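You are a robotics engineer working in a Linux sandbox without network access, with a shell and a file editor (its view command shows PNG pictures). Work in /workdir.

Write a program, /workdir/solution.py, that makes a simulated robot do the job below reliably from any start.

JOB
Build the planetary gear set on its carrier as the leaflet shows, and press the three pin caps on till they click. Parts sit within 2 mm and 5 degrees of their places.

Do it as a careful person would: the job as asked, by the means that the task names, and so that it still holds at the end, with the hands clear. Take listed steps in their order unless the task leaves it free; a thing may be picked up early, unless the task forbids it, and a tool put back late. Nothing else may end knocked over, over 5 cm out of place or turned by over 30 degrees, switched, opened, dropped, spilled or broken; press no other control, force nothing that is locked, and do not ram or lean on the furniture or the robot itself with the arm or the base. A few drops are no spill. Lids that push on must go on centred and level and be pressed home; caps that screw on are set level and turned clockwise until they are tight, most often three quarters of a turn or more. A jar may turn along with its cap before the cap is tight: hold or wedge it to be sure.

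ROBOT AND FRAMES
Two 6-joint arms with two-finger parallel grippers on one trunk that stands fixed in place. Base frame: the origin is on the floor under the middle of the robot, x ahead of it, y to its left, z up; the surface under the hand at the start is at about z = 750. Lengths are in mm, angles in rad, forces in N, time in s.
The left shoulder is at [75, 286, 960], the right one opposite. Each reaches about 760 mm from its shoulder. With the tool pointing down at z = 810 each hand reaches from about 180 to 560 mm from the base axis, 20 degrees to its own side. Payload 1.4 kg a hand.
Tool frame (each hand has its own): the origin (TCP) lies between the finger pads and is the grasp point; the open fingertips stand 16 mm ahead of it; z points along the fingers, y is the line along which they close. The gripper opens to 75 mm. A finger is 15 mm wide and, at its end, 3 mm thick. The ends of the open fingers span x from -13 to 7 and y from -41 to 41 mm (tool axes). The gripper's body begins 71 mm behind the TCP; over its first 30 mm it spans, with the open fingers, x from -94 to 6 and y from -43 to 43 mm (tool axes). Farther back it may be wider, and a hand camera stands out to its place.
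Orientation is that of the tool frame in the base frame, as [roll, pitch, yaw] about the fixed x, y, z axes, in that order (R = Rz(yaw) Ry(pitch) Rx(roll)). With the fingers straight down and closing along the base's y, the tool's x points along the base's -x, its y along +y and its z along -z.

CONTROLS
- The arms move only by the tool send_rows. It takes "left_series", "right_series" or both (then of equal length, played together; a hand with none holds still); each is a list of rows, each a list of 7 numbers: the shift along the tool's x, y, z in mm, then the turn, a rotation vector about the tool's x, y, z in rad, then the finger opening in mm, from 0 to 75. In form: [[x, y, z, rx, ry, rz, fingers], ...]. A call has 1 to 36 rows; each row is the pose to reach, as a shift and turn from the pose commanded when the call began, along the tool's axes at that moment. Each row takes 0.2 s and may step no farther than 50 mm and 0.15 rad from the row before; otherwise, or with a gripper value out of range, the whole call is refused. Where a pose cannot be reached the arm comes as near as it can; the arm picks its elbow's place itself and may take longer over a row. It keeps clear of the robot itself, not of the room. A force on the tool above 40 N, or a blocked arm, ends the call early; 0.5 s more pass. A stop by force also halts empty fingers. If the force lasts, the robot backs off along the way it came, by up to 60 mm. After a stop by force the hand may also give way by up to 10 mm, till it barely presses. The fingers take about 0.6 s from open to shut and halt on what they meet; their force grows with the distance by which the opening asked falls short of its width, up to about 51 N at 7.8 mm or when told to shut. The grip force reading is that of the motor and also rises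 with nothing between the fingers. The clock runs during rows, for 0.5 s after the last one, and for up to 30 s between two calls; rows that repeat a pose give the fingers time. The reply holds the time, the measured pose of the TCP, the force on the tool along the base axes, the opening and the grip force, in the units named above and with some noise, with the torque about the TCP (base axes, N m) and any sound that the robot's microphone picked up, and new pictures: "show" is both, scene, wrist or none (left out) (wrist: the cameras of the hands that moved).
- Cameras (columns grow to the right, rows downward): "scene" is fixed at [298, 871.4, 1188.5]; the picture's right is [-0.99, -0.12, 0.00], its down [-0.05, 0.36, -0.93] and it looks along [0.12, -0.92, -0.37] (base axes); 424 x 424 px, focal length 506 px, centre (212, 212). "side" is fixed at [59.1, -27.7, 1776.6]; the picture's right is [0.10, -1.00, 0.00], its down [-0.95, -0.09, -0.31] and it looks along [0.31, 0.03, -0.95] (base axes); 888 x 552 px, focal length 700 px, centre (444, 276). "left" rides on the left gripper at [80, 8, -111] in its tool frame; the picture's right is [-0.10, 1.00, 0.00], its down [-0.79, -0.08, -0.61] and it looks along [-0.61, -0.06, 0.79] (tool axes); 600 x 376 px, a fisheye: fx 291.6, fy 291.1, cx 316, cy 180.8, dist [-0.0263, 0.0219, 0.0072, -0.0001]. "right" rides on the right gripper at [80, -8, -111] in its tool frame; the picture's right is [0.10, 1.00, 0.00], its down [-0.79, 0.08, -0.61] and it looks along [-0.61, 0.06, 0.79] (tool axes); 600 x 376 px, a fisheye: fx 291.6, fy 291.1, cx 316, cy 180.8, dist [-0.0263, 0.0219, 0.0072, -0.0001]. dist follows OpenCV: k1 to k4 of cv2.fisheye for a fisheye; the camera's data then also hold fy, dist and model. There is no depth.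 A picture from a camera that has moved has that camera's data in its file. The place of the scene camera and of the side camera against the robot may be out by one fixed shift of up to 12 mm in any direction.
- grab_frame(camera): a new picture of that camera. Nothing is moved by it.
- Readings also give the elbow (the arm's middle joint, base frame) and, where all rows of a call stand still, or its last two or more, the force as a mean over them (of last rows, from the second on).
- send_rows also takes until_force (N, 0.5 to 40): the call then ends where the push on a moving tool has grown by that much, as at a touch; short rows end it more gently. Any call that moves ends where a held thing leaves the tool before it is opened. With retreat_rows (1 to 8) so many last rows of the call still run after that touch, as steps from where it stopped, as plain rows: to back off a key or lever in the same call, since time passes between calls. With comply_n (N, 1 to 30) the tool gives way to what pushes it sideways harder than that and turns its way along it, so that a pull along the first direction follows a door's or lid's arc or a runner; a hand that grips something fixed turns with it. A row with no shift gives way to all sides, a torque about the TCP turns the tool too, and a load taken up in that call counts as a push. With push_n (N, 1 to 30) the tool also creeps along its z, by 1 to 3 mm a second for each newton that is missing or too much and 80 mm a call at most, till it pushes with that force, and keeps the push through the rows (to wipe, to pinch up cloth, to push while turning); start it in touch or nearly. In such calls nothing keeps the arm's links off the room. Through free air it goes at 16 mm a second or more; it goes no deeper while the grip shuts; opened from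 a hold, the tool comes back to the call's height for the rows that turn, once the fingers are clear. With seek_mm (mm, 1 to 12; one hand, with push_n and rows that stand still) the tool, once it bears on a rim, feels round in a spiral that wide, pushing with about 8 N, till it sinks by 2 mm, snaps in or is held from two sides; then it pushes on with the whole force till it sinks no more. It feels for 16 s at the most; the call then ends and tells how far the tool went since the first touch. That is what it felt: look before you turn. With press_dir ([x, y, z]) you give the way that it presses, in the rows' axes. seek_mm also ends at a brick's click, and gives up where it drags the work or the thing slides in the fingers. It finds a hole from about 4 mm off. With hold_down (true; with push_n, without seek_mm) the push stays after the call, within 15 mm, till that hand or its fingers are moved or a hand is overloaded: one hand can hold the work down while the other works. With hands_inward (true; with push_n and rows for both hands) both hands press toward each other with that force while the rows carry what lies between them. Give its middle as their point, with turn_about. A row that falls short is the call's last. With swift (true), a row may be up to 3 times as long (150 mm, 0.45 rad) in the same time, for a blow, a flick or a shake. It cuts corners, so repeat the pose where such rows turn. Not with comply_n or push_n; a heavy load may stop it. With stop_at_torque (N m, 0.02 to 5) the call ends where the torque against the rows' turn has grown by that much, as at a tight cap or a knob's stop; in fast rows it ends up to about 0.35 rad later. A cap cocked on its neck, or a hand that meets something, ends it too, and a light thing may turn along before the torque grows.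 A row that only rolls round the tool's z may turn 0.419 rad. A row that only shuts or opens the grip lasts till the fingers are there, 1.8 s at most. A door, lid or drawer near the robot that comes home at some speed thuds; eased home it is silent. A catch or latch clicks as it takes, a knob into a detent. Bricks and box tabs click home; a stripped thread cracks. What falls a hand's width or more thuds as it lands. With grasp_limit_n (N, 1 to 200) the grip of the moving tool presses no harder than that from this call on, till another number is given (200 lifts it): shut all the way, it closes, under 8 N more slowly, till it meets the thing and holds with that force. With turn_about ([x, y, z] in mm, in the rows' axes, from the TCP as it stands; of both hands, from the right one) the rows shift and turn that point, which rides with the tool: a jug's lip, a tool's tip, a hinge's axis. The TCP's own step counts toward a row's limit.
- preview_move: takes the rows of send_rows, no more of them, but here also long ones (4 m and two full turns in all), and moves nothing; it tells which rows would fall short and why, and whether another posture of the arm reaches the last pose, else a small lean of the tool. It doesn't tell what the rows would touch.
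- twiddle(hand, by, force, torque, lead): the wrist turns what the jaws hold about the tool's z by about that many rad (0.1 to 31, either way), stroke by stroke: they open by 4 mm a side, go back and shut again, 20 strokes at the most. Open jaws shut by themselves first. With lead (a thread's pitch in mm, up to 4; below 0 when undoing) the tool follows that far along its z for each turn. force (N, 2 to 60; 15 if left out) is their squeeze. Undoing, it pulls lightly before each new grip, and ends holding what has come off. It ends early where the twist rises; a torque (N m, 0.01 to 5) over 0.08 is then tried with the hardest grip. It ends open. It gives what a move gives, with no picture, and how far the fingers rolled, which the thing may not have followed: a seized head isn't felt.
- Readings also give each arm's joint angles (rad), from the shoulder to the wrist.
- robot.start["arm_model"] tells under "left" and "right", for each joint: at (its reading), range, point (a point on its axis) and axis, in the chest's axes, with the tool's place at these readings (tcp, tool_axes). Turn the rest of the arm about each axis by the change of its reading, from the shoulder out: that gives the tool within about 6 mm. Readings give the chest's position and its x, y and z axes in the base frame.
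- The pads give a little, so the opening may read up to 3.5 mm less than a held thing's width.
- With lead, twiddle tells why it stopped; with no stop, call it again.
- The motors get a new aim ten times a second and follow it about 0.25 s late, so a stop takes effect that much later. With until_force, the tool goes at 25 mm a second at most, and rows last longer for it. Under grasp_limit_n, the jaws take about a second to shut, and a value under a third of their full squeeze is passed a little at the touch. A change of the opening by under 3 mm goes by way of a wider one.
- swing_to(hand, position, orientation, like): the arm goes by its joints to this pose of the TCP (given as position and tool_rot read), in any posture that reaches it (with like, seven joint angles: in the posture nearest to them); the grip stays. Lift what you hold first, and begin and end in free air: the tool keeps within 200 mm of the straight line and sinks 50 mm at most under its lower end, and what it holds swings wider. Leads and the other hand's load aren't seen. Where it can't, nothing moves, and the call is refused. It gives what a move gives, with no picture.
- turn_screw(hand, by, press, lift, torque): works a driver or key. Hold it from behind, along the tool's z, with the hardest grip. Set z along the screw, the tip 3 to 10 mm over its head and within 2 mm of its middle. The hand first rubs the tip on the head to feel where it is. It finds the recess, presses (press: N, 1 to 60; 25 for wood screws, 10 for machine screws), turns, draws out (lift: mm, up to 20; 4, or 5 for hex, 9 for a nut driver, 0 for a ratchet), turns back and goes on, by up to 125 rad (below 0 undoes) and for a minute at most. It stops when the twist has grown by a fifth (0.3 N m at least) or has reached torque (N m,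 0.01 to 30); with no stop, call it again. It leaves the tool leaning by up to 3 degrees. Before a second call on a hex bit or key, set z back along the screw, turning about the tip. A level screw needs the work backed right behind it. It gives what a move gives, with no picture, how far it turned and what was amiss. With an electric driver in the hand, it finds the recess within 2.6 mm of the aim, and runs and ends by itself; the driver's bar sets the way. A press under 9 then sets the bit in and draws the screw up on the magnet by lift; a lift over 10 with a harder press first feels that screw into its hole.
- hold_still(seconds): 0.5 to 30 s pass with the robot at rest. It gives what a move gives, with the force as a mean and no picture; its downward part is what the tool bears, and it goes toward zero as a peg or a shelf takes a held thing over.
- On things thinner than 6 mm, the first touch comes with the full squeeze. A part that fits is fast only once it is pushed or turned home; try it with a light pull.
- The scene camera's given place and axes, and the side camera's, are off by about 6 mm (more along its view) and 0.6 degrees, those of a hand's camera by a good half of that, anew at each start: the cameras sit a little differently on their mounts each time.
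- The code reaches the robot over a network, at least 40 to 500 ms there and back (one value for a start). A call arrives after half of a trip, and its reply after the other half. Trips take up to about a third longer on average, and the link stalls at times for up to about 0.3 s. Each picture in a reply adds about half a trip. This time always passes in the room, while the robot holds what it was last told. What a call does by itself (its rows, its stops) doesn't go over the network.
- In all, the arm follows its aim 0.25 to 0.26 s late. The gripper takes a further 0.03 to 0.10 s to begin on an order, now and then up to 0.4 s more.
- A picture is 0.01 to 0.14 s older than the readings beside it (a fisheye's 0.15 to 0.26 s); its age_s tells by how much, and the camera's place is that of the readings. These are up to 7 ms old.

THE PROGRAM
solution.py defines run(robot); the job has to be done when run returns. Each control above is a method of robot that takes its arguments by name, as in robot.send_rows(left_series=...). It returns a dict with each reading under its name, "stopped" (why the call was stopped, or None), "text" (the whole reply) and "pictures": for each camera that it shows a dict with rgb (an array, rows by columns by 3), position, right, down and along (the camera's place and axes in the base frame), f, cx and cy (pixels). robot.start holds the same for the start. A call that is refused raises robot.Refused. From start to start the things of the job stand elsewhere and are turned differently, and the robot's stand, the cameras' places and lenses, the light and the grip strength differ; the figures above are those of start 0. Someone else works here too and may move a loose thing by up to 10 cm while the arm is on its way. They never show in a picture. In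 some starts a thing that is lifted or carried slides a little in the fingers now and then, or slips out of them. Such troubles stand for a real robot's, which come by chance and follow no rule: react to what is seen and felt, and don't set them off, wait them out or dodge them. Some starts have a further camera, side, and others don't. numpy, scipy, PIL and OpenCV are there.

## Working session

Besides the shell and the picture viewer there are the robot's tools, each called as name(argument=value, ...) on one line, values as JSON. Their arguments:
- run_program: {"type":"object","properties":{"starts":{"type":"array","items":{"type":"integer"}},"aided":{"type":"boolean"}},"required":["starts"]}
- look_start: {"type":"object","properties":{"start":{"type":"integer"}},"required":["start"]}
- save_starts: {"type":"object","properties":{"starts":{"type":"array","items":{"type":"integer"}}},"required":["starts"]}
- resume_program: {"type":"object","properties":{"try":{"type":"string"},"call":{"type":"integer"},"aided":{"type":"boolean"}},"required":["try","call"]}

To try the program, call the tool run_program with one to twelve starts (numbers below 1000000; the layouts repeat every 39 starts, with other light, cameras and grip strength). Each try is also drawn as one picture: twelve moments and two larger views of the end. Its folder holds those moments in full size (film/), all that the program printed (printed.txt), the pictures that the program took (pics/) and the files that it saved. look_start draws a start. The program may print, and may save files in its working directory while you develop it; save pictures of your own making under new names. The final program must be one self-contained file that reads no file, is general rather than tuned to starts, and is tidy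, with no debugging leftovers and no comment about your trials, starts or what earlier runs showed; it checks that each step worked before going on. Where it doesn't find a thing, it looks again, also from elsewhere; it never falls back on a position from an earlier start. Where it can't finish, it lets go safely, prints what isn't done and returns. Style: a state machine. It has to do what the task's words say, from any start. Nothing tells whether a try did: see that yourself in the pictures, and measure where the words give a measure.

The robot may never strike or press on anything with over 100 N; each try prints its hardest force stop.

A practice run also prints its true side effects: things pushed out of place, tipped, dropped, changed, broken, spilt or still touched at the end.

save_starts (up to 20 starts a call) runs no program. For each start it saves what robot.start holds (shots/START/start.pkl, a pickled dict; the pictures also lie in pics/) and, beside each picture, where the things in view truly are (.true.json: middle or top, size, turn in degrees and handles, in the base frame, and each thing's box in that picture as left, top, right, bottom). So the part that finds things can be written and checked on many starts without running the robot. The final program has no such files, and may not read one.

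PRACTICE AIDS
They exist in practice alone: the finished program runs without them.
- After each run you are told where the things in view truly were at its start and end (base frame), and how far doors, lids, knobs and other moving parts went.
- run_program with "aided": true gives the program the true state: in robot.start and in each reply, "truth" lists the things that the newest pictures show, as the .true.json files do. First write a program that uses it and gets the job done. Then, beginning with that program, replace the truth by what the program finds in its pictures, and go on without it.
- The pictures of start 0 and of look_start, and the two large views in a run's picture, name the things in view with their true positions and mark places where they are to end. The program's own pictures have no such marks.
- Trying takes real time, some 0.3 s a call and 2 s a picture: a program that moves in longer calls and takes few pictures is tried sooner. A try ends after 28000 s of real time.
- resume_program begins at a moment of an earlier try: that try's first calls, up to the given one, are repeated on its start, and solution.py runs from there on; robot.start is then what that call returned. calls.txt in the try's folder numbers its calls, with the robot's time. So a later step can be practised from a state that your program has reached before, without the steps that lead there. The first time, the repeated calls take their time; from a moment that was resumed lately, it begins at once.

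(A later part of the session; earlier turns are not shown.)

View /workdir/v/a.png

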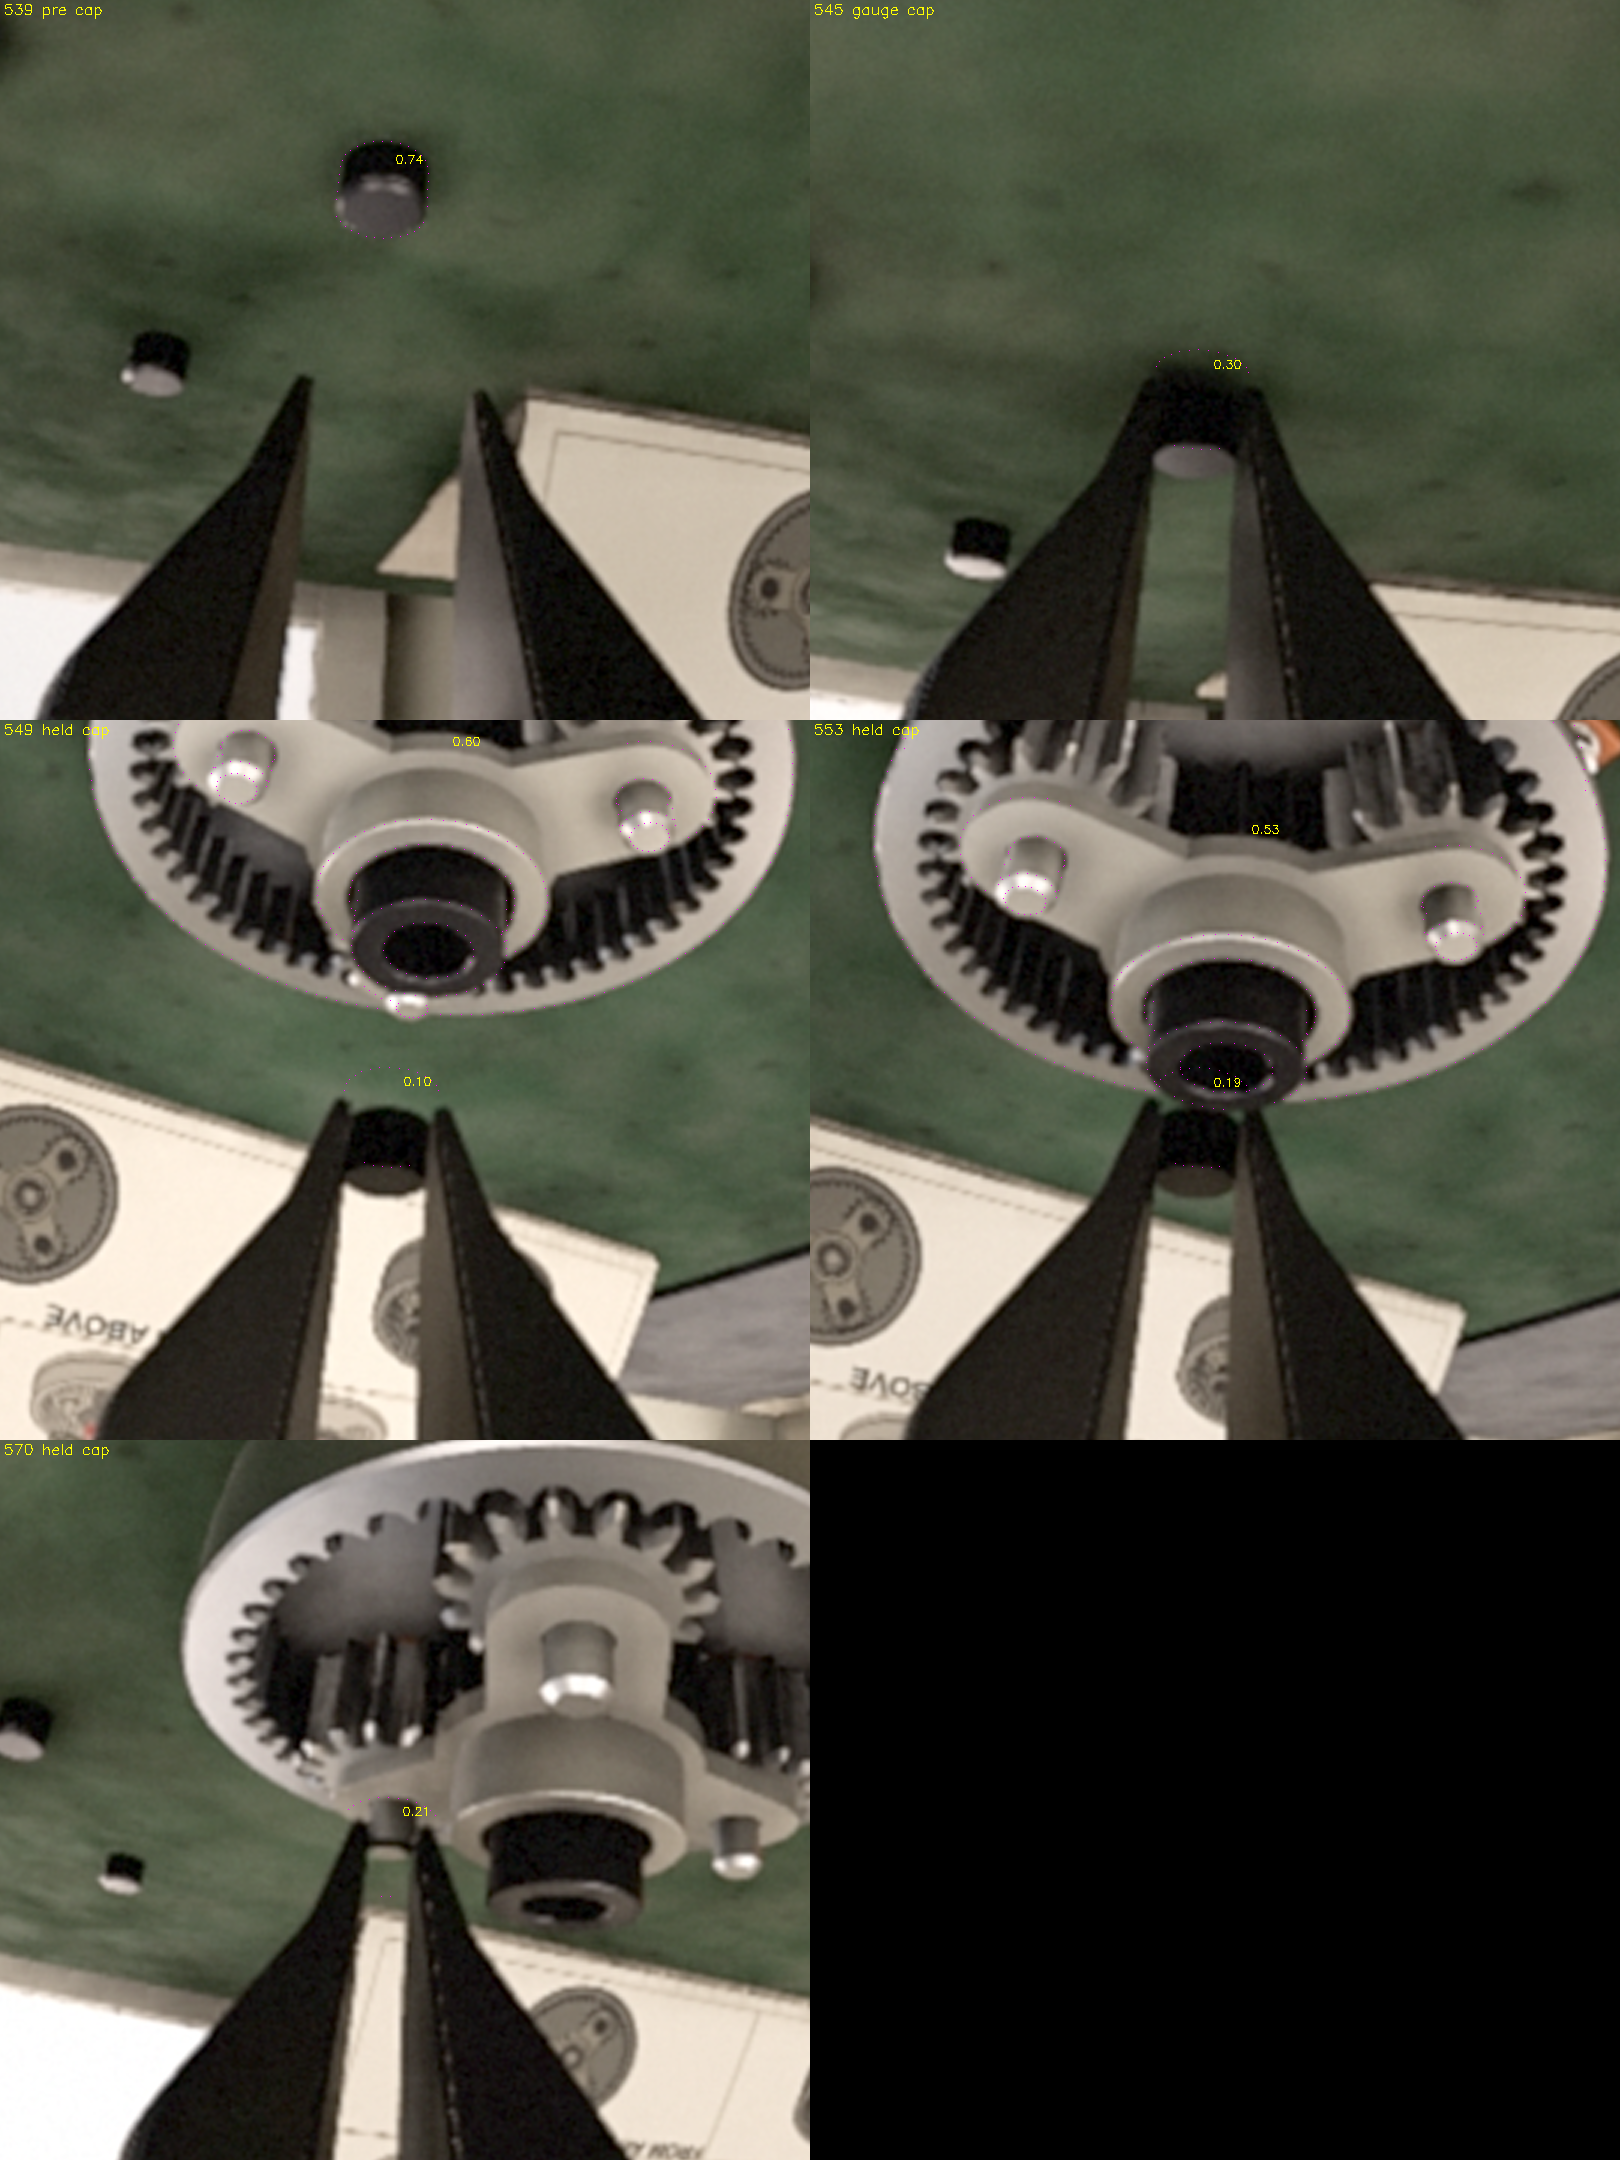

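```bash
cd /workdir && wc -l src/*.py && cat src/10_base.py src/20_shapes.py
```

```text
  161 src/10_base.py
  155 src/20_shapes.py
  329 src/30_view.py
  187 src/40_world.py
  207 src/50_arm.py
  148 src/55_scout.py
  128 src/60_plan.py
  189 src/70_handle.py
  195 src/80_job.py
   51 src/debug.py
 1750 total
"""Build the planetary gear set on its carrier and press the three pin caps home.

The hand cameras find the parts and, as a by-product, calibrate the arms. Every part
is picked, measured in the fingers, lined up with the carrier in the same picture,
lowered by touch and checked. Lengths are in mm, angles in rad, forces in N.
"""
from dataclasses import dataclass, field, replace
from itertools import islice, product

import cv2
import numpy as np
from scipy.spatial.transform import Rotation

HANDS = ("left", "right")
TABLE = 750.0
UP = np.array([0.0, 0.0, 1.0])
DEG = np.pi / 180
FULL_OPEN = 75.0
SAFE_HEIGHT = 872.0                         # of the empty tool while it travels
FINGERTIP = np.array([7.0, 0.0, 16.0])      # the fingers' leading corner, tool frame
STAND_FRONT, STAND_TOP = 165.0, 864.0       # the slab that the arms stand on, with a margin


# ---------------------------------------------------------------- rigid motions

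def frame(axes=np.eye(3), at=(0, 0, 0)):
    pose = np.eye(4)
    pose[:3, :3], pose[:3, 3] = axes, at
    return pose


def spin(vector):
    return cv2.Rodrigues(np.asarray(vector, float))[0]


def upright(at, yaw=0.0):
    return frame(spin(yaw * UP), at)


def inverse(pose):
    return frame(pose[:3, :3].T, -pose[:3, :3].T @ pose[:3, 3])


def carry(pose, points):
    return np.asarray(points, float) @ pose[:3, :3].T + pose[:3, 3]


def nudged(pose, change):
    """The pose shifted by change[:3] and turned on the spot by change[3:], in outer axes."""
    return frame(spin(change[3:]) @ pose[:3, :3], pose[:3, 3] + change[:3])


def raised(pose, height):
    return frame(pose[:3, :3], pose[:3, 3] + height * UP)


def change_to(goal, pose):
    """The change that nudges pose onto goal."""
    turn = Rotation.from_matrix(goal[:3, :3] @ pose[:3, :3].T).as_rotvec()
    return np.r_[goal[:3, 3] - pose[:3, 3], turn]


def stride(goal, pose, pace):
    """How many rows it takes from a pose to goal."""
    change = change_to(goal, pose)
    return max(length(change[:3]) / pace, length(change[3:]) / 0.1)


def straight(start, goal, pace):
    """The rows' poses from start to goal."""
    count = int(stride(goal, start, pace)) + 1
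    return [nudged(start, change_to(goal, start) * k / count) for k in range(1, count + 1)]


def lever(offsets):
    """How points at these offsets from a pose's origin move with a change of the pose."""
    offsets = np.atleast_2d(offsets)
    turning = np.cross(np.eye(3), offsets[:, None]).transpose(0, 2, 1)
    return np.concatenate([np.broadcast_to(np.eye(3), turning.shape), turning], 2)


def tool_axes(heading, lean):
    """Fingers down and closing level, their tips leaning towards the heading."""
    return spin(heading * UP) @ spin([0, -lean, 0]) @ np.diag([-1.0, 1, -1])


def yaw_of(pose):
    return np.arctan2(pose[1, 0] - pose[0, 1], pose[0, 0] + pose[1, 1])


def tilt_of(pose):
    return np.arccos(np.clip(pose[2, 2], -1, 1))


def turn_from_upright(axis):
    return unit(np.cross(UP, axis)) * np.arccos(np.clip(axis[2], -1, 1))


def wrapped(angle, period=2 * np.pi):
    return (angle + period / 2) % period - period / 2


def polar(radius, angle, z=0.0):
    return np.stack(np.broadcast_arrays(radius * np.cos(angle), radius * np.sin(angle), z), -1)


def length(vectors):
    return np.sqrt(np.einsum("...i,...i", vectors, vectors))


def unit(vectors):
    return vectors / (length(vectors)[..., None] + 1e-12)


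class Chain:
    """An arm's kinematics as its motors read them."""
    JOINTS = [0, 1, 3, 4, 5, 6]

    def __init__(self, start, hand):
        model = start["arm_model"][hand]
        chest = np.round(start["chest position"], -1)
        self.axes = unit(np.array(model["axis"], float)[self.JOINTS])
        self.points = np.array(model["point"])[self.JOINTS] + chest
        self.home = np.array(model["at"])[self.JOINTS]
        self.limits = np.array(model["range"])[self.JOINTS]
        axes = Rotation.from_matrix(np.array(model["tool_axes"]).T).as_matrix()
        self.tool = frame(axes, model["tcp"] + chest)
        self.base = self.points[0]

    def forward(self, angles):
        """The tool's pose and the matrix of its changes with the joint angles."""
        pose, axes, points = np.eye(4), [], []
        for axis, point, turn in zip(self.axes, self.points, angles - self.home):
            axes.append(pose[:3, :3] @ axis)
            points.append(carry(pose, point))
            turned = spin(axis * turn)
            pose = pose @ frame(turned, point - turned @ point)
        pose = pose @ self.tool
        return pose, np.vstack([np.cross(axes, pose[:3, 3] - points).T, np.transpose(axes)])

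    def solve(self, goal, guess=None):
        """Joint angles for a tool pose, or None if there are none."""
        if guess is None:
            out = carry(goal, [-44, 0, -240]) - self.base
            bearing, heading = np.arctan2(out[1], out[0]), np.arctan2(goal[1, 1], goal[0, 1]) - np.pi / 2
            guess = [-bearing, 0.5, 1.6, 0.8, np.pi / 2, wrapped(heading - bearing)]
        angles = np.array(guess, float)
        for _ in range(16):
            pose, slopes = self.forward(angles)
            step = np.linalg.solve(slopes, change_to(goal, pose))
            angles += step / max(1.0, np.abs(step).max() / 0.4)
            if np.abs(step).max() < 1e-4:
                return wrapped(angles)
            angles[2] = max(angles[2], 0.1)
        return None

    def slack(self, angles):
        """How far the joints are from their limits and the elbow from straight."""
        if angles is None:
            return -1.0
        return min((angles - self.limits[:, 0]).min(), (self.limits[:, 1] - angles).min(), angles[2] - 0.35)


# ---------------------------------------------------------------- the parts

@dataclass(frozen=True)
class Edge:
    """A visible edge of a round feature, in the frame of its part (origin mid-underside).

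    With a top it is the outline of a wall from z to top, otherwise a rim at z, of which
    only the near (half = 1) or the far half (-1) may show. The picture gets darker (-1)
    or brighter (1) going outwards over it, or either (0).
    """
    radius: float
    z: float
    outwards: int = 0
    half: int = 0
    top: float = None
    at: tuple = (0.0, 0.0)
    arm_end: bool = False   # only the half away from the part's axis exists

    def moved(self, offset):
        return replace(self, z=self.z + offset[2], top=self.top and self.top + offset[2],
                       at=tuple(self.at + np.asarray(offset[:2])))

    def trace(self, eye):
        """Points along the edge as seen from eye, with its outward normals and tangents."""
        towards = np.arctan2(eye[1] - self.at[1], eye[0] - self.at[0])
        if self.top is None:
            count = int(np.clip(4 * self.radius, 20, 160))
            angles = (np.arange(count) + 0.5) * 2 * np.pi / count
            angles = towards + angles[self.half * np.cos(angles) >= 0.15 * abs(self.half)]
            if self.arm_end:
                angles = angles[polar(1, angles)[:, :2] @ self.at > 0]
            heights, tangents = self.z, polar(1, angles + np.pi / 2)
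        else:
            count = int((self.top - self.z) / 2) + 1
            aside = np.arccos(min(1.0, self.radius / length(eye[:2] - self.at)))
            angles = np.repeat([towards - aside, towards + aside], count)
            heights, tangents = np.tile(np.linspace(self.z, self.top, count), 2), np.tile(UP, (2 * count, 1))
        return polar(self.radius, angles, heights) + [*self.at, 0], polar(1, angles), tangents


@dataclass(frozen=True)
class Solid:
    """An upright cylinder or tube that hides what lies behind it and is in the fingers' way."""
    radius: float
    z: float
    top: float
    inner: float = -np.inf
    at: tuple = (0.0, 0.0)

    def moved(self, offset):
        return replace(self, z=self.z + offset[2], top=self.top + offset[2], at=tuple(self.at + np.asarray(offset[:2])))

    def hides(self, points, eye):
        """Which points it hides from eye; those on its own surface get no margin."""
        sight, centre = eye - points, self.at - points[:, :2]
        margin = np.where(length(centre) > self.radius + 1.5, 1.0, -1.0)
        enter, leave = ((z - points[:, 2]) / sight[:, 2] for z in (self.z - margin, self.top + margin))
        enter = np.maximum(enter, 0)
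        closest = np.clip((centre * sight[:, :2]).sum(1) / (sight[:, :2] ** 2).sum(1), enter, leave)
        near, *ends = (length(centre - along[:, None] * sight[:, :2]) for along in (closest, enter, leave))
        return (points[:, 2] < self.top - 0.6) & (near < self.radius + margin) & (np.maximum(*ends) > self.inner)

    def clearance(self, points):
        distance = length(points[:, :2] - self.at)
        return np.maximum(np.maximum(distance - self.radius, self.inner - distance), points[:, 2] - self.top).min()


@dataclass(frozen=True)
class Hold:
    """How a part is gripped."""
    width: float
    tips: float             # height of the fingertips over the part's underside
    tilt: float             # degrees by which it is rocked where it does not go in
    twist: float = 0.0      # and turned to and fro
    aside: float = 0.0      # distance of the grip from the part's axis


@dataclass(frozen=True)
class Kind:
    name: str
    count: int
    radius: float
    height: float
    edges: tuple
    solids: tuple = ()
    hold: Hold = None
    folds: int = 0          # teeth or arms


def at_pins(*features, reach=1.0):
    return tuple(f.moved(pin * reach) for pin in PINS for f in features)


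PINS = polar(33.0, np.arange(3) * 2 * np.pi / 3)
DISC_HEIGHT = 30.0          # of the carrier's face, the origin of its frame, over the table
PIN_TOP, POST_TOP = 35.0, 26.0

CARRIER = Kind("carrier", 1, 58, PIN_TOP,
               (Edge(58.1, 0, -1), Edge(10.9, 1.7), Edge(6, 4, top=23), Edge(6, 24.6, half=1), Edge(4.6, POST_TOP))
               + at_pins(Edge(4.9, 2, top=20), Edge(4.9, 0, 1, 1), Edge(4, 24.5, top=32), Edge(4, 33.8, half=1),
                         Edge(2.8, PIN_TOP)),
               (Solid(58, -30, -1), Solid(6, 0, POST_TOP))
               + at_pins(Solid(4.9, 0, 22), Solid(4, 22, PIN_TOP)))
WASHER = Kind("washer", 3, 12, 2, (Edge(12, 2), Edge(5.1, 2)), (Solid(12, 0, 0.8),), Hold(24, 0, 9))
BEARING = Kind("bearing", 3, 8, 20, (Edge(8, 20, -1), Edge(5, 19.8, 1), Edge(7.6, 1, 0, 1), Edge(7.7, 2, top=17)),
               (Solid(8, 0, 20),), Hold(16, 7, 5))
SUN = Kind("sun", 1, 20, 46, (Edge(10.9, 46), Edge(6.3, 46, 1), Edge(10.9, 22, top=44), Edge(10.9, 20, 0, 1)),
           (Solid(19.5, 0, 20), Solid(11, 20, 46)), Hold(22, 28, 4), folds=18)
PLANET = Kind("planet", 3, 16.5, 20, (Edge(8.15, 19.6, 1),), (Solid(16.5, 0, 20),), Hold(32.5, 7, 3, 6), folds=15)
RING = Kind("ring", 1, 57, 19, (Edge(57, 19, -1),), (Solid(57, 0, 19, 46),), Hold(10, 5, 1.5, 4, 52), folds=48)
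SPIDER = Kind("spider", 1, 44, 16,
              (Edge(16.9, 16, -1), Edge(12.2, 16, 1)) + at_pins(Edge(3.9, 4, 1), Edge(10.9, 4, -1, arm_end=True)),
              (Solid(17, 0, 16),) + at_pins(Solid(11, 0, 4)) + at_pins(Solid(11, 0, 4), reach=0.65), Hold(34, 6, 3, 2), folds=3)
CAP = Kind("cap", 3, 8, 11, (Edge(8.1, 11, 0, -1), Edge(7.9, 1.2, 0, 1), Edge(8, 1.5, top=9.5)), (Solid(8, 0, 11),), Hold(16, 3, 4))
KINDS = (CARRIER, RING, SPIDER, SUN, PLANET, WASHER, BEARING, CAP)


@dataclass(frozen=True)
class Step:
    """One part's place on the carrier, and the height at which it first meets something there."""
    kind: Kind
    seat: tuple
    entry: float


def on_pins(kind, z, entry):
    return tuple(Step(kind, tuple(pin + z * UP), entry) for pin in PINS)


LEAFLET = (*on_pins(WASHER, 0, PIN_TOP), *on_pins(BEARING, 2, PIN_TOP), Step(SUN, (0, 0, 2), POST_TOP),
           *on_pins(PLANET, 2, PIN_TOP), Step(RING, (0, 0, 0), 22), Step(SPIDER, (0, 0, 22.5), 48),
           *on_pins(CAP, 26.5, PIN_TOP))

# One finger's corners and the stretches of its outline; y counts outwards from its pad.
FINGER = np.array([[7, 0, 16], [7, 3, 16], [-7, 0, 16], [-7, 3, 16], [6, 7.5, -7], [-23, 7.5, -7], [-23, 0, -7],
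                   [6, 26, -48], [-50, 26, -45], [6, 27, -66], [6, 0, -66], [-50, 0, -45], [-55, 0, -66]], float)
FINGER_OUTLINE = (([7, 2.9, 14.5], [6.3, 6.55, -4], 14), ([5.9, 9.35, -11], [5.5, 18.6, -35], 6),
                  ([-6.8, 0, 14.5], [-28.5, 0, -14], 14), ([7, 0.4, 16], [7, 2.3, 16], 4))


def finger_points(points, opening, side):
    return (np.asarray(points) + [0, opening / 2, 0]) * [1, side, 1]


def hand_points(opening):
    """Points on the fingers, the gripper's body and its camera, in the tool frame."""
    finger = []
    for z in (16, 11, 6, 1, -4, -9, -15, -22, -30, -39, -48, -58):
        back, thick = np.interp(z, [-66, -45, -14, 16], [-55, -50, -28, -7]), np.interp(z, [-48, -35, -4, 16], [26, 19, 6.5, 3])
        finger += [(x, y, z) for x in np.linspace(back, 7, int((7 - back) / 6) + 1) for y in (0, thick)]
    body = [(x, y, -70) for x in np.linspace(-94, 6, 6) for y in np.linspace(-50, 50, 6)]
    camera = [(x, y, z) for x in (40, 68, 94) for y in (-22, 0, 22) for z in (-99, -126)]
    return np.vstack([finger_points(finger, opening, -1), finger_points(finger, opening, 1), body, camera])
```

```bash
cd /workdir && cat src/30_view.py
```

```text
# ---------------------------------------------------------------- pictures

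FINE = (2.5, 2, 1.5, 1.5)
COARSE = (12, 10, 8, 6, 4, *FINE)


def sample(image, pixels):
    flat = np.asarray(pixels, np.float32).reshape(-1, 2)
    padded = np.pad(flat, ((0, -len(flat) % 512 + 512), (0, 0))).reshape(-1, 512, 2)
    values = cv2.remap(image, padded, None, cv2.INTER_LINEAR)
    return values.reshape(-1, *image.shape[2:])[:len(flat)].reshape(np.shape(pixels)[:-1] + image.shape[2:])


def past_stand(points, eye):
    """Which points eye sees past the front edge of the robot's stand."""
    share = np.minimum(1, (STAND_TOP - points[..., 2]) / (eye[2] - points[..., 2]))
    return points[..., 0] + share * (eye[0] - points[..., 0]) > STAND_FRONT


class View:
    """A hand camera's picture, with the best estimate of where the tool was."""

    def __init__(self, picture, tool, mount, opening):
        self.lens, self.tool, self.mount, self.opening = picture, tool, mount, opening
        self.rgb = picture["rgb"].astype(np.float32)
        self.clear = self._clear_pixels()

    @property
    def camera(self):
        return self.tool @ self.mount

    @property
    def eye(self):
        return self.camera[:3, 3]

    def project(self, points):
        local, lens = carry(inverse(self.camera), points), self.lens
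        off_axis = length(local[..., :2]) + 1e-9
        angle = np.arctan2(off_axis, local[..., 2])
        bent = angle * np.polyval([*lens["dist"][::-1], 1], angle ** 2)
        return local[..., :2] * (bent / off_axis)[..., None] * [lens["f"], lens["fy"]] + [lens["cx"], lens["cy"]]

    def _clear_pixels(self):
        """1 where the picture shows the room rather than the gripper or the lens's rim."""
        clear = np.zeros(self.rgb.shape[:2], np.uint8)
        cv2.circle(clear, (int(self.lens["cx"]), int(self.lens["cy"])), 292, 1, -1)
        clear[:2], clear[:, :2], clear[:, -2:], clear[262:] = 0, 0, 0, 0
        for side in (-1, 1):
            corners = self.project(carry(self.tool, finger_points(FINGER, self.opening, side)))
            for piece in (corners[:7], corners[4:]):
                cv2.fillConvexPoly(clear, cv2.convexHull(np.round(piece).astype(np.int32)), 0)
        return cv2.erode(clear, np.ones((5, 5), np.uint8)).astype(np.float32)

    def shows(self, points):
        return (sample(self.clear, self.project(points)) > 0.99) & past_stand(points, self.eye)

    def cues(self):
        """Per pixel: how unlike the green mat, how bright (log) and how orange it is."""
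        smooth = cv2.GaussianBlur(self.rgb, (0, 0), 0.9)
        red, green, blue = np.moveaxis(smooth, 2, 0)
        mat = (self.clear > 0) & (green > 1.08 * np.maximum(red, blue) + 1)
        if mat.sum() > 500:
            smooth = smooth * np.float32([40, 58, 45] / np.median(smooth[mat], 0))
        red, green, blue = np.moveaxis(smooth, 2, 0)
        light = smooth.mean(2) + 8
        foreign = np.clip(1.15 - (green - np.maximum(red, blue)) / light / 0.2, 0, 1)
        orange = np.clip((np.minimum(red, 1.5 * green) - blue) / (light + 12) / 0.45, 0, 1) * (red > 0.95 * green)
        return np.dstack([foreign, np.log(light / 56), orange, np.ones_like(light)]) * self.clear[..., None]

    def contrast(self, pixels, normals, outwards, offsets):
        """The strength of the edge across each normal, at these offsets along it (half a pixel apart)."""
        offsets = np.r_[offsets[0] - 1, offsets[0] - 0.5, offsets, offsets[-1] + 0.5, offsets[-1] + 1]
        line = pixels[:, None] + offsets[:, None] * normals[:, None]
        along = normals[:, None, ::-1] * [1, -1]
        profile = sum(sample(self.rgb, line + k * along) for k in (-0.8, 0, 0.8)) / 3
        slope = profile[:, 4:] + profile[:, 3:-1] - profile[:, 1:-3] - profile[:, :-4]
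        strength = length(slope) * (slope.sum(2) * outwards[:, None] >= 0)
        return strength / (profile.mean((1, 2))[:, None] + 40)


@dataclass
class Fit:
    pose: np.ndarray
    support: float          # share of the edge points in view that lie on an edge of the picture
    seen: float             # share of the edge points that are in view

    def good(self, support=0.5, seen=0.3):
        return self.support >= support and self.seen >= seen


def trace_edges(view, edges, solids, pose, blockers=()):
    """The points of the edges that the view should show, in the part's frame."""
    eye = carry(inverse(pose), view.eye)
    traced = [edge.trace(eye) for edge in edges]
    points, normals, tangents = (np.vstack(column) for column in zip(*traced))
    outwards = np.concatenate([np.full(len(t[0]), edge.outwards) for edge, t in zip(edges, traced)])
    shown = view.shows(carry(pose, points))
    for owner, bodies in ((pose, solids), *blockers):
        relative = inverse(owner) @ pose
        for solid in bodies:
            shown &= ~solid.hides(carry(relative, points), carry(relative, eye))
    return points[shown], normals[shown], tangents[shown], outwards[shown], shown.mean()


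def edge_pixels(view, pose, points, normals, tangents):
    pixels = view.project(carry(pose, points))
    across = unit(view.project(carry(pose, points + 0.1 * tangents)) - pixels)[:, ::-1] * [1, -1]
    out = view.project(carry(pose, points + 0.1 * normals)) - pixels
    return pixels, across * np.where((across * out).sum(1) < 0, -1, 1)[:, None]


def pixel_slopes(view, pose, points, across):
    """How far the points move across their edges with a change of the pose."""
    world = carry(pose, points)
    moves = view.project(world[:, None] + 0.01 * np.eye(3)) - view.project(world)[:, None]
    return np.einsum("nip,np,nij->nj", moves * 100, across, lever(world - pose[:3, 3]))


def align(view, trace, pose, spread, reach, widths=FINE):
    """Fit traced edges to the picture, starting from a pose that is right to within spread.

    A search of all shifts of up to reach pixels comes first, then rounds of robust least
    squares, in which each point looks for its edge within these widths.
    """
    change, stiffness, fresh = np.zeros(6), np.diag(1 / np.square(spread)), True
    for width in (reach, *widths):
        current = nudged(pose, change)
        points, normals, tangents, outwards, seen = trace(current)
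        if len(points) < 6:
            return Fit(pose, 0.0, seen)
        pixels, across = edge_pixels(view, current, points, normals, tangents)
        offsets = np.arange(-2 * np.ceil(width) - 1, 2 * np.ceil(width) + 2) / 2
        strength = view.contrast(pixels, across, outwards, offsets)
        index = np.arange(len(points))
        if fresh:
            fresh = False
            shifts = np.stack(np.meshgrid(offsets[1::2], offsets[1::2]), -1).reshape(-1, 2)
            shifts = shifts[length(shifts) <= reach]
            votes = np.sqrt(strength)[index, np.round(2 * (shifts @ across.T - offsets[0])).astype(int)].mean(1)
            miss = across @ shifts[np.argmax(votes * (1 - 0.1 * (length(shifts) / reach) ** 2))]
            weight = np.ones(len(points))
        else:
            peak = 1 + np.argmax((strength * np.exp(-0.5 * (offsets / width) ** 2))[:, 1:-1], 1)
            before, best, after = (strength[index, peak + k] for k in (-1, 0, 1))
            miss = offsets[peak] + np.clip((after - before) / (4 * (2 * best - before - after) + 1e-6), -0.5, 0.5)
            found = (best >= np.maximum(before, after)) & (best > 0.2)
            weight = found * np.minimum(1, best / 0.6) / (1 + (3 * miss / width) ** 2)
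        slopes = pixel_slopes(view, current, points, across)
        weighted = slopes.T * weight * min(4, 120 / len(points))
        change = change + np.linalg.solve(weighted @ slopes + stiffness, weighted @ miss - stiffness @ change)
    return Fit(nudged(pose, change), float(np.mean(found & (np.abs(miss) < 0.8))), seen)


def fit_shape(view, shape, pose, spread, reach, blockers=(), widths=FINE):
    return align(view, lambda at: trace_edges(view, shape.edges, shape.solids, at, blockers), pose, spread, reach, widths)


def fit_fingers(view):
    """Where the fingers really are, as a pose of the tool."""
    lines = [np.linspace(*finger_points([a, b], view.opening, side), count)
             for side in (-1, 1) for a, b, count in FINGER_OUTLINE]
    tangents = np.vstack([np.gradient(line, axis=0) for line in lines])
    traced = np.vstack(lines), tangents, unit(tangents), np.zeros(len(tangents)), 1.0
    starts = [nudged(view.tool, np.r_[depth * view.camera[:3, 2], 0, 0, 0]) for depth in range(-15, 16, 3)]
    fits = [align(view, lambda at: traced, start, spread_of(5, 5, 0.05 * DEG, 0.05 * DEG), 14) for start in starts]
    return max(fits, key=lambda fit: fit.support)


def spread_of(shift, height, tilt, yaw):
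    return np.array([shift, shift, height, tilt, tilt, yaw])


class TopView:
    """A view's cues as maps of level planes, one cell to a square millimetre."""
    FOREIGN, LIGHT, ORANGE = range(3)

    def __init__(self, view, middle, half_width):
        self.view, self.cues, self.planes = view, view.cues(), {}
        steps = np.arange(4 * (half_width // 2) + 1.0) - half_width
        self.cells = np.stack(np.meshgrid(middle[0] + steps, middle[1] + steps, indexing="ij"), -1)
        self.steep = length(self.cells - view.eye[:2]) < 1.5 * (view.eye[2] - TABLE)

    def would_show(self, part):
        rim = carry(part.pose, polar(part.kind.radius + 8, np.arange(8) * np.pi / 4, [[0], [part.kind.height]]))
        return bool(self.view.shows(rim).all() and length(part.place - self.view.eye[:2]) < 1.1 * (self.view.eye[2] - TABLE))

    def plane(self, height):
        if height not in self.planes:
            points = np.dstack([self.cells, np.full(self.steep.shape, TABLE + height)])
            coarse = self.view.project(points[::4, ::4]).astype(np.float32)
            cues = cv2.remap(self.cues, sample(coarse, (self.cells - self.cells[0, 0])[..., ::-1] / 4), None, cv2.INTER_LINEAR)
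            self.planes[height] = cues * past_stand(points, self.view.eye)[..., None]
        return self.planes[height]

    def mean(self, cue, height, inner, outer, share=0.75):
        """A cue's mean over a ring round each cell; NaN where too little of the ring is in view."""
        steps = np.arange(-np.ceil(outer), np.ceil(outer) + 1)
        distance = np.hypot(steps[:, None], steps)
        ring = np.float32((distance >= inner) & (distance <= outer))
        total, shown = cv2.split(cv2.filter2D(self.plane(height)[..., [cue, 3]].copy(), -1, ring / ring.sum(),
                                              borderType=cv2.BORDER_CONSTANT))
        return np.where(shown > share, total / np.maximum(shown, share), np.nan)

    def likeness(self, kind):
        """Per cell, the tests that a part of this kind standing there passes with values above 0."""
        def body(*ring):
            return (self.mean(self.FOREIGN, *ring) - 0.65) / 0.3

        def mat(*ring):
            return (0.55 - self.mean(self.FOREIGN, *ring, share=0.4)) / 0.4

        def light(*ring):
            return self.mean(self.LIGHT, *ring)

        def orange(*ring):
            return self.mean(self.ORANGE, *ring)

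        def steel(*ring):
            return np.minimum((light(*ring) - 0.3) / 0.3, (0.4 - orange(*ring)) / 0.2)

        if kind is CARRIER:
            return body(30, 45, 55), mat(0, 84, 92), light(30, 45, 55) - light(30, 61, 65) - 0.1, orange(8, 62, 72) * 20 - 0.3
        if kind is RING:
            return steel(19, 51, 56), mat(10, 5, 30), mat(10, 68, 74), light(19, 51, 56) - light(19, 38, 45)
        if kind is SPIDER:
            arms = self.mean(self.FOREIGN, 4, 24, 38)
            return steel(16, 13, 16), light(16, 13, 16) - light(16, 0, 9) - 0.3, mat(2, 48, 54), 1 - abs(arms - 0.45) / 0.25
        if kind is SUN:
            return body(20, 0, 17), body(3, 0, 17), body(46, 0, 10), mat(10, 28, 33), (-0.2 - light(20, 0, 17)) / 0.5
        if kind is PLANET:
            return steel(20, 9, 12.5), body(3, 9, 12.5), mat(10, 24, 28), light(20, 9, 12.5) - light(20, 0, 6) - 0.3
        if kind is WASHER:
            return (orange(2, 0, 12) - 0.25) / 0.5, (0.2 - orange(2, 15, 19)) / 0.2, mat(2, 17, 24)
        if kind is BEARING:
            return steel(20, 5.5, 7.5), body(10, 0, 6), mat(10, 14, 18), light(20, 5.5, 7.5) - light(20, 0, 3.5) - 0.2
        hole = np.maximum(*(light(z, 5.5, 7.5) - light(z, 0, 3.5) for z in (11, 17)))
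        return (body(10, 0, 6), body(2, 0, 6), mat(5, 12, 15), (0.3 - hole) / 0.2, (1.1 - light(11, 0, 6)) / 0.5,
                (0.15 - orange(10, 0, 6)) / 0.1)

    def candidates(self, kind):
        """The likeliest places of a kind, each with the margin of its weakest test."""
        tests = np.minimum(np.nan_to_num(self.likeness(kind), nan=-1), 1.5)
        score = np.where((tests.min(0) > 0) & self.steep, tests.min(0) + tests.mean(0), 0)
        for _ in range(kind.count + 3):
            cell = np.unravel_index(score.argmax(), score.shape)
            if score[cell] <= 0:
                return
            yield self.cells[cell], tests.min(0)[cell]
            score[length(self.cells - self.cells[cell]) < kind.radius + 6] = 0


def rest_height(kind):
    return TABLE + DISC_HEIGHT * (kind is CARRIER)


def locate(view, kind, pose, reach):
    """Fit a part near the given upright pose, finding the turn of arms or pins as well."""
    spread = spread_of(8, length(pose[:3, 3] - view.eye) / 100, 0.7 * DEG, 4 * DEG)
    if kind is CARRIER:
        spread = spread_of(15, 15, 4 * DEG, 4 * DEG)
        pose = fit_shape(view, replace(kind, edges=kind.edges[:1], solids=()), pose, spread, reach, widths=COARSE).pose
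    elif kind is SPIDER:
        pose = fit_shape(view, replace(kind, edges=kind.edges[:2], solids=()), pose, spread, reach).pose
    else:
        return fit_shape(view, kind, pose, spread, reach)
    return fit_shape(view, kind, best_turn(view, kind, pose, 60), spread, 2)


def locate_washer(view, orange, pose, reach):
    """Fit a washer, which may lie aslant, starting from the outline of its patch of colour."""
    sight = view.eye - pose[:3, 3]
    axes = np.linalg.svd(sight[None])[2][1:]
    pixels = view.project(pose[:3, 3] + (np.dstack(np.mgrid[-80:81, -80:81])[..., ::-1] / 4) @ axes)
    outline = max(cv2.findContours(np.uint8(sample(orange, pixels) > 0.6), cv2.RETR_EXTERNAL, cv2.CHAIN_APPROX_NONE)[0],
                  key=len, default=[])
    flat = fit_shape(view, WASHER, pose, spread_of(8, length(sight) / 50, 8 * DEG, DEG), reach)
    if flat.support > 0.65 or len(outline) < 100:
        return flat
    middle, (narrow, wide), angle = cv2.fitEllipse(outline)
    local = (outline[:, 0] - middle) @ spin(angle * DEG * UP)[:2, :2]
    miss = (1 - 1 / length(local / [narrow / 2, wide / 2])) * length(local) / 4
    centre = pose[:3, 3] + (np.array(middle) - 80) / 4 @ axes
    if not 90 < wide < 112 or narrow > 0.8 * wide or not view.shows(centre + polar(15, np.arange(8) * np.pi / 4)[:, :2] @ axes).all():
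        return flat
    slant = np.arccos(np.clip((narrow - 8) / (wide - 4), 0, 1))
    axis = unit(sight) * np.cos(slant) + polar(np.sin(slant), angle * DEG)[:2] @ axes
    axis = max(axis, 2 * (axis @ unit(sight)) * unit(sight) - axis, key=lambda axis: axis[2])
    return Fit(frame(spin(turn_from_upright(axis)), centre - axis), float(np.mean(np.abs(miss) < 0.5)), 1.0)


def best_turn(view, shape, pose, degrees, blockers=()):
    """The pose turned about its axis, by so many degrees at most, to where the edges are strongest."""
    turns = [pose @ upright([0, 0, 0], yaw) for yaw in np.arange(-degrees, degrees + 1, 1.5) * DEG]
    return max(turns, key=lambda turned: edge_strength(view, shape, turned, blockers))


def edge_strength(view, shape, pose, blockers):
    points, normals, tangents, outwards, _ = trace_edges(view, shape.edges, shape.solids, pose, blockers)
    if not len(points):
        return 0.0
    pixels, across = edge_pixels(view, pose, points, normals, tangents)
    return np.sqrt(view.contrast(pixels, across, outwards, np.array([-0.5, 0, 0.5])).max(1)).mean()


def covers(shape, pose, point, eye):
    """Whether a part takes up the spot of the picture where a point is seen."""
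    beyond = point + (point - eye) * (point[2] - TABLE + 3) / (eye[2] - point[2])
    beyond, eye = carry(inverse(pose), [beyond, eye])
    return any(solid.hides(beyond[None], eye)[0] for solid in shape.solids)


def detect(top, kinds, known=()):
    """The parts on the table that a top view shows, as (kind, fit) pairs; known are (shape, pose) pairs."""
    found, taken, view, eye = [], list(known), top.view, top.view.eye
    for kind in kinds:
        for place, margin in top.candidates(kind):
            pose = upright([*place, rest_height(kind)])
            if any(covers(*other, pose[:3, 3] + 0.7 * kind.height * UP, eye) for other in taken):
                continue
            reach = np.ceil(1 + 1500 / length(pose[:3, 3] - eye))
            fit = locate_washer(view, top.cues[..., top.ORANGE], pose, reach) if kind is WASHER else locate(view, kind, pose, reach)
            if kind is CAP:     # dark and in its own shadow, it shows better as a blot than by its edges
                fit.support = (fit.support + min(margin, 1)) / 2 - 0.05
            if fit.good(0.45 if len(kind.edges) > 2 or kind is PLANET else 0.55, 0.5):
                found.append((kind, fit))
                taken.append((kind, fit.pose))
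    return found
```

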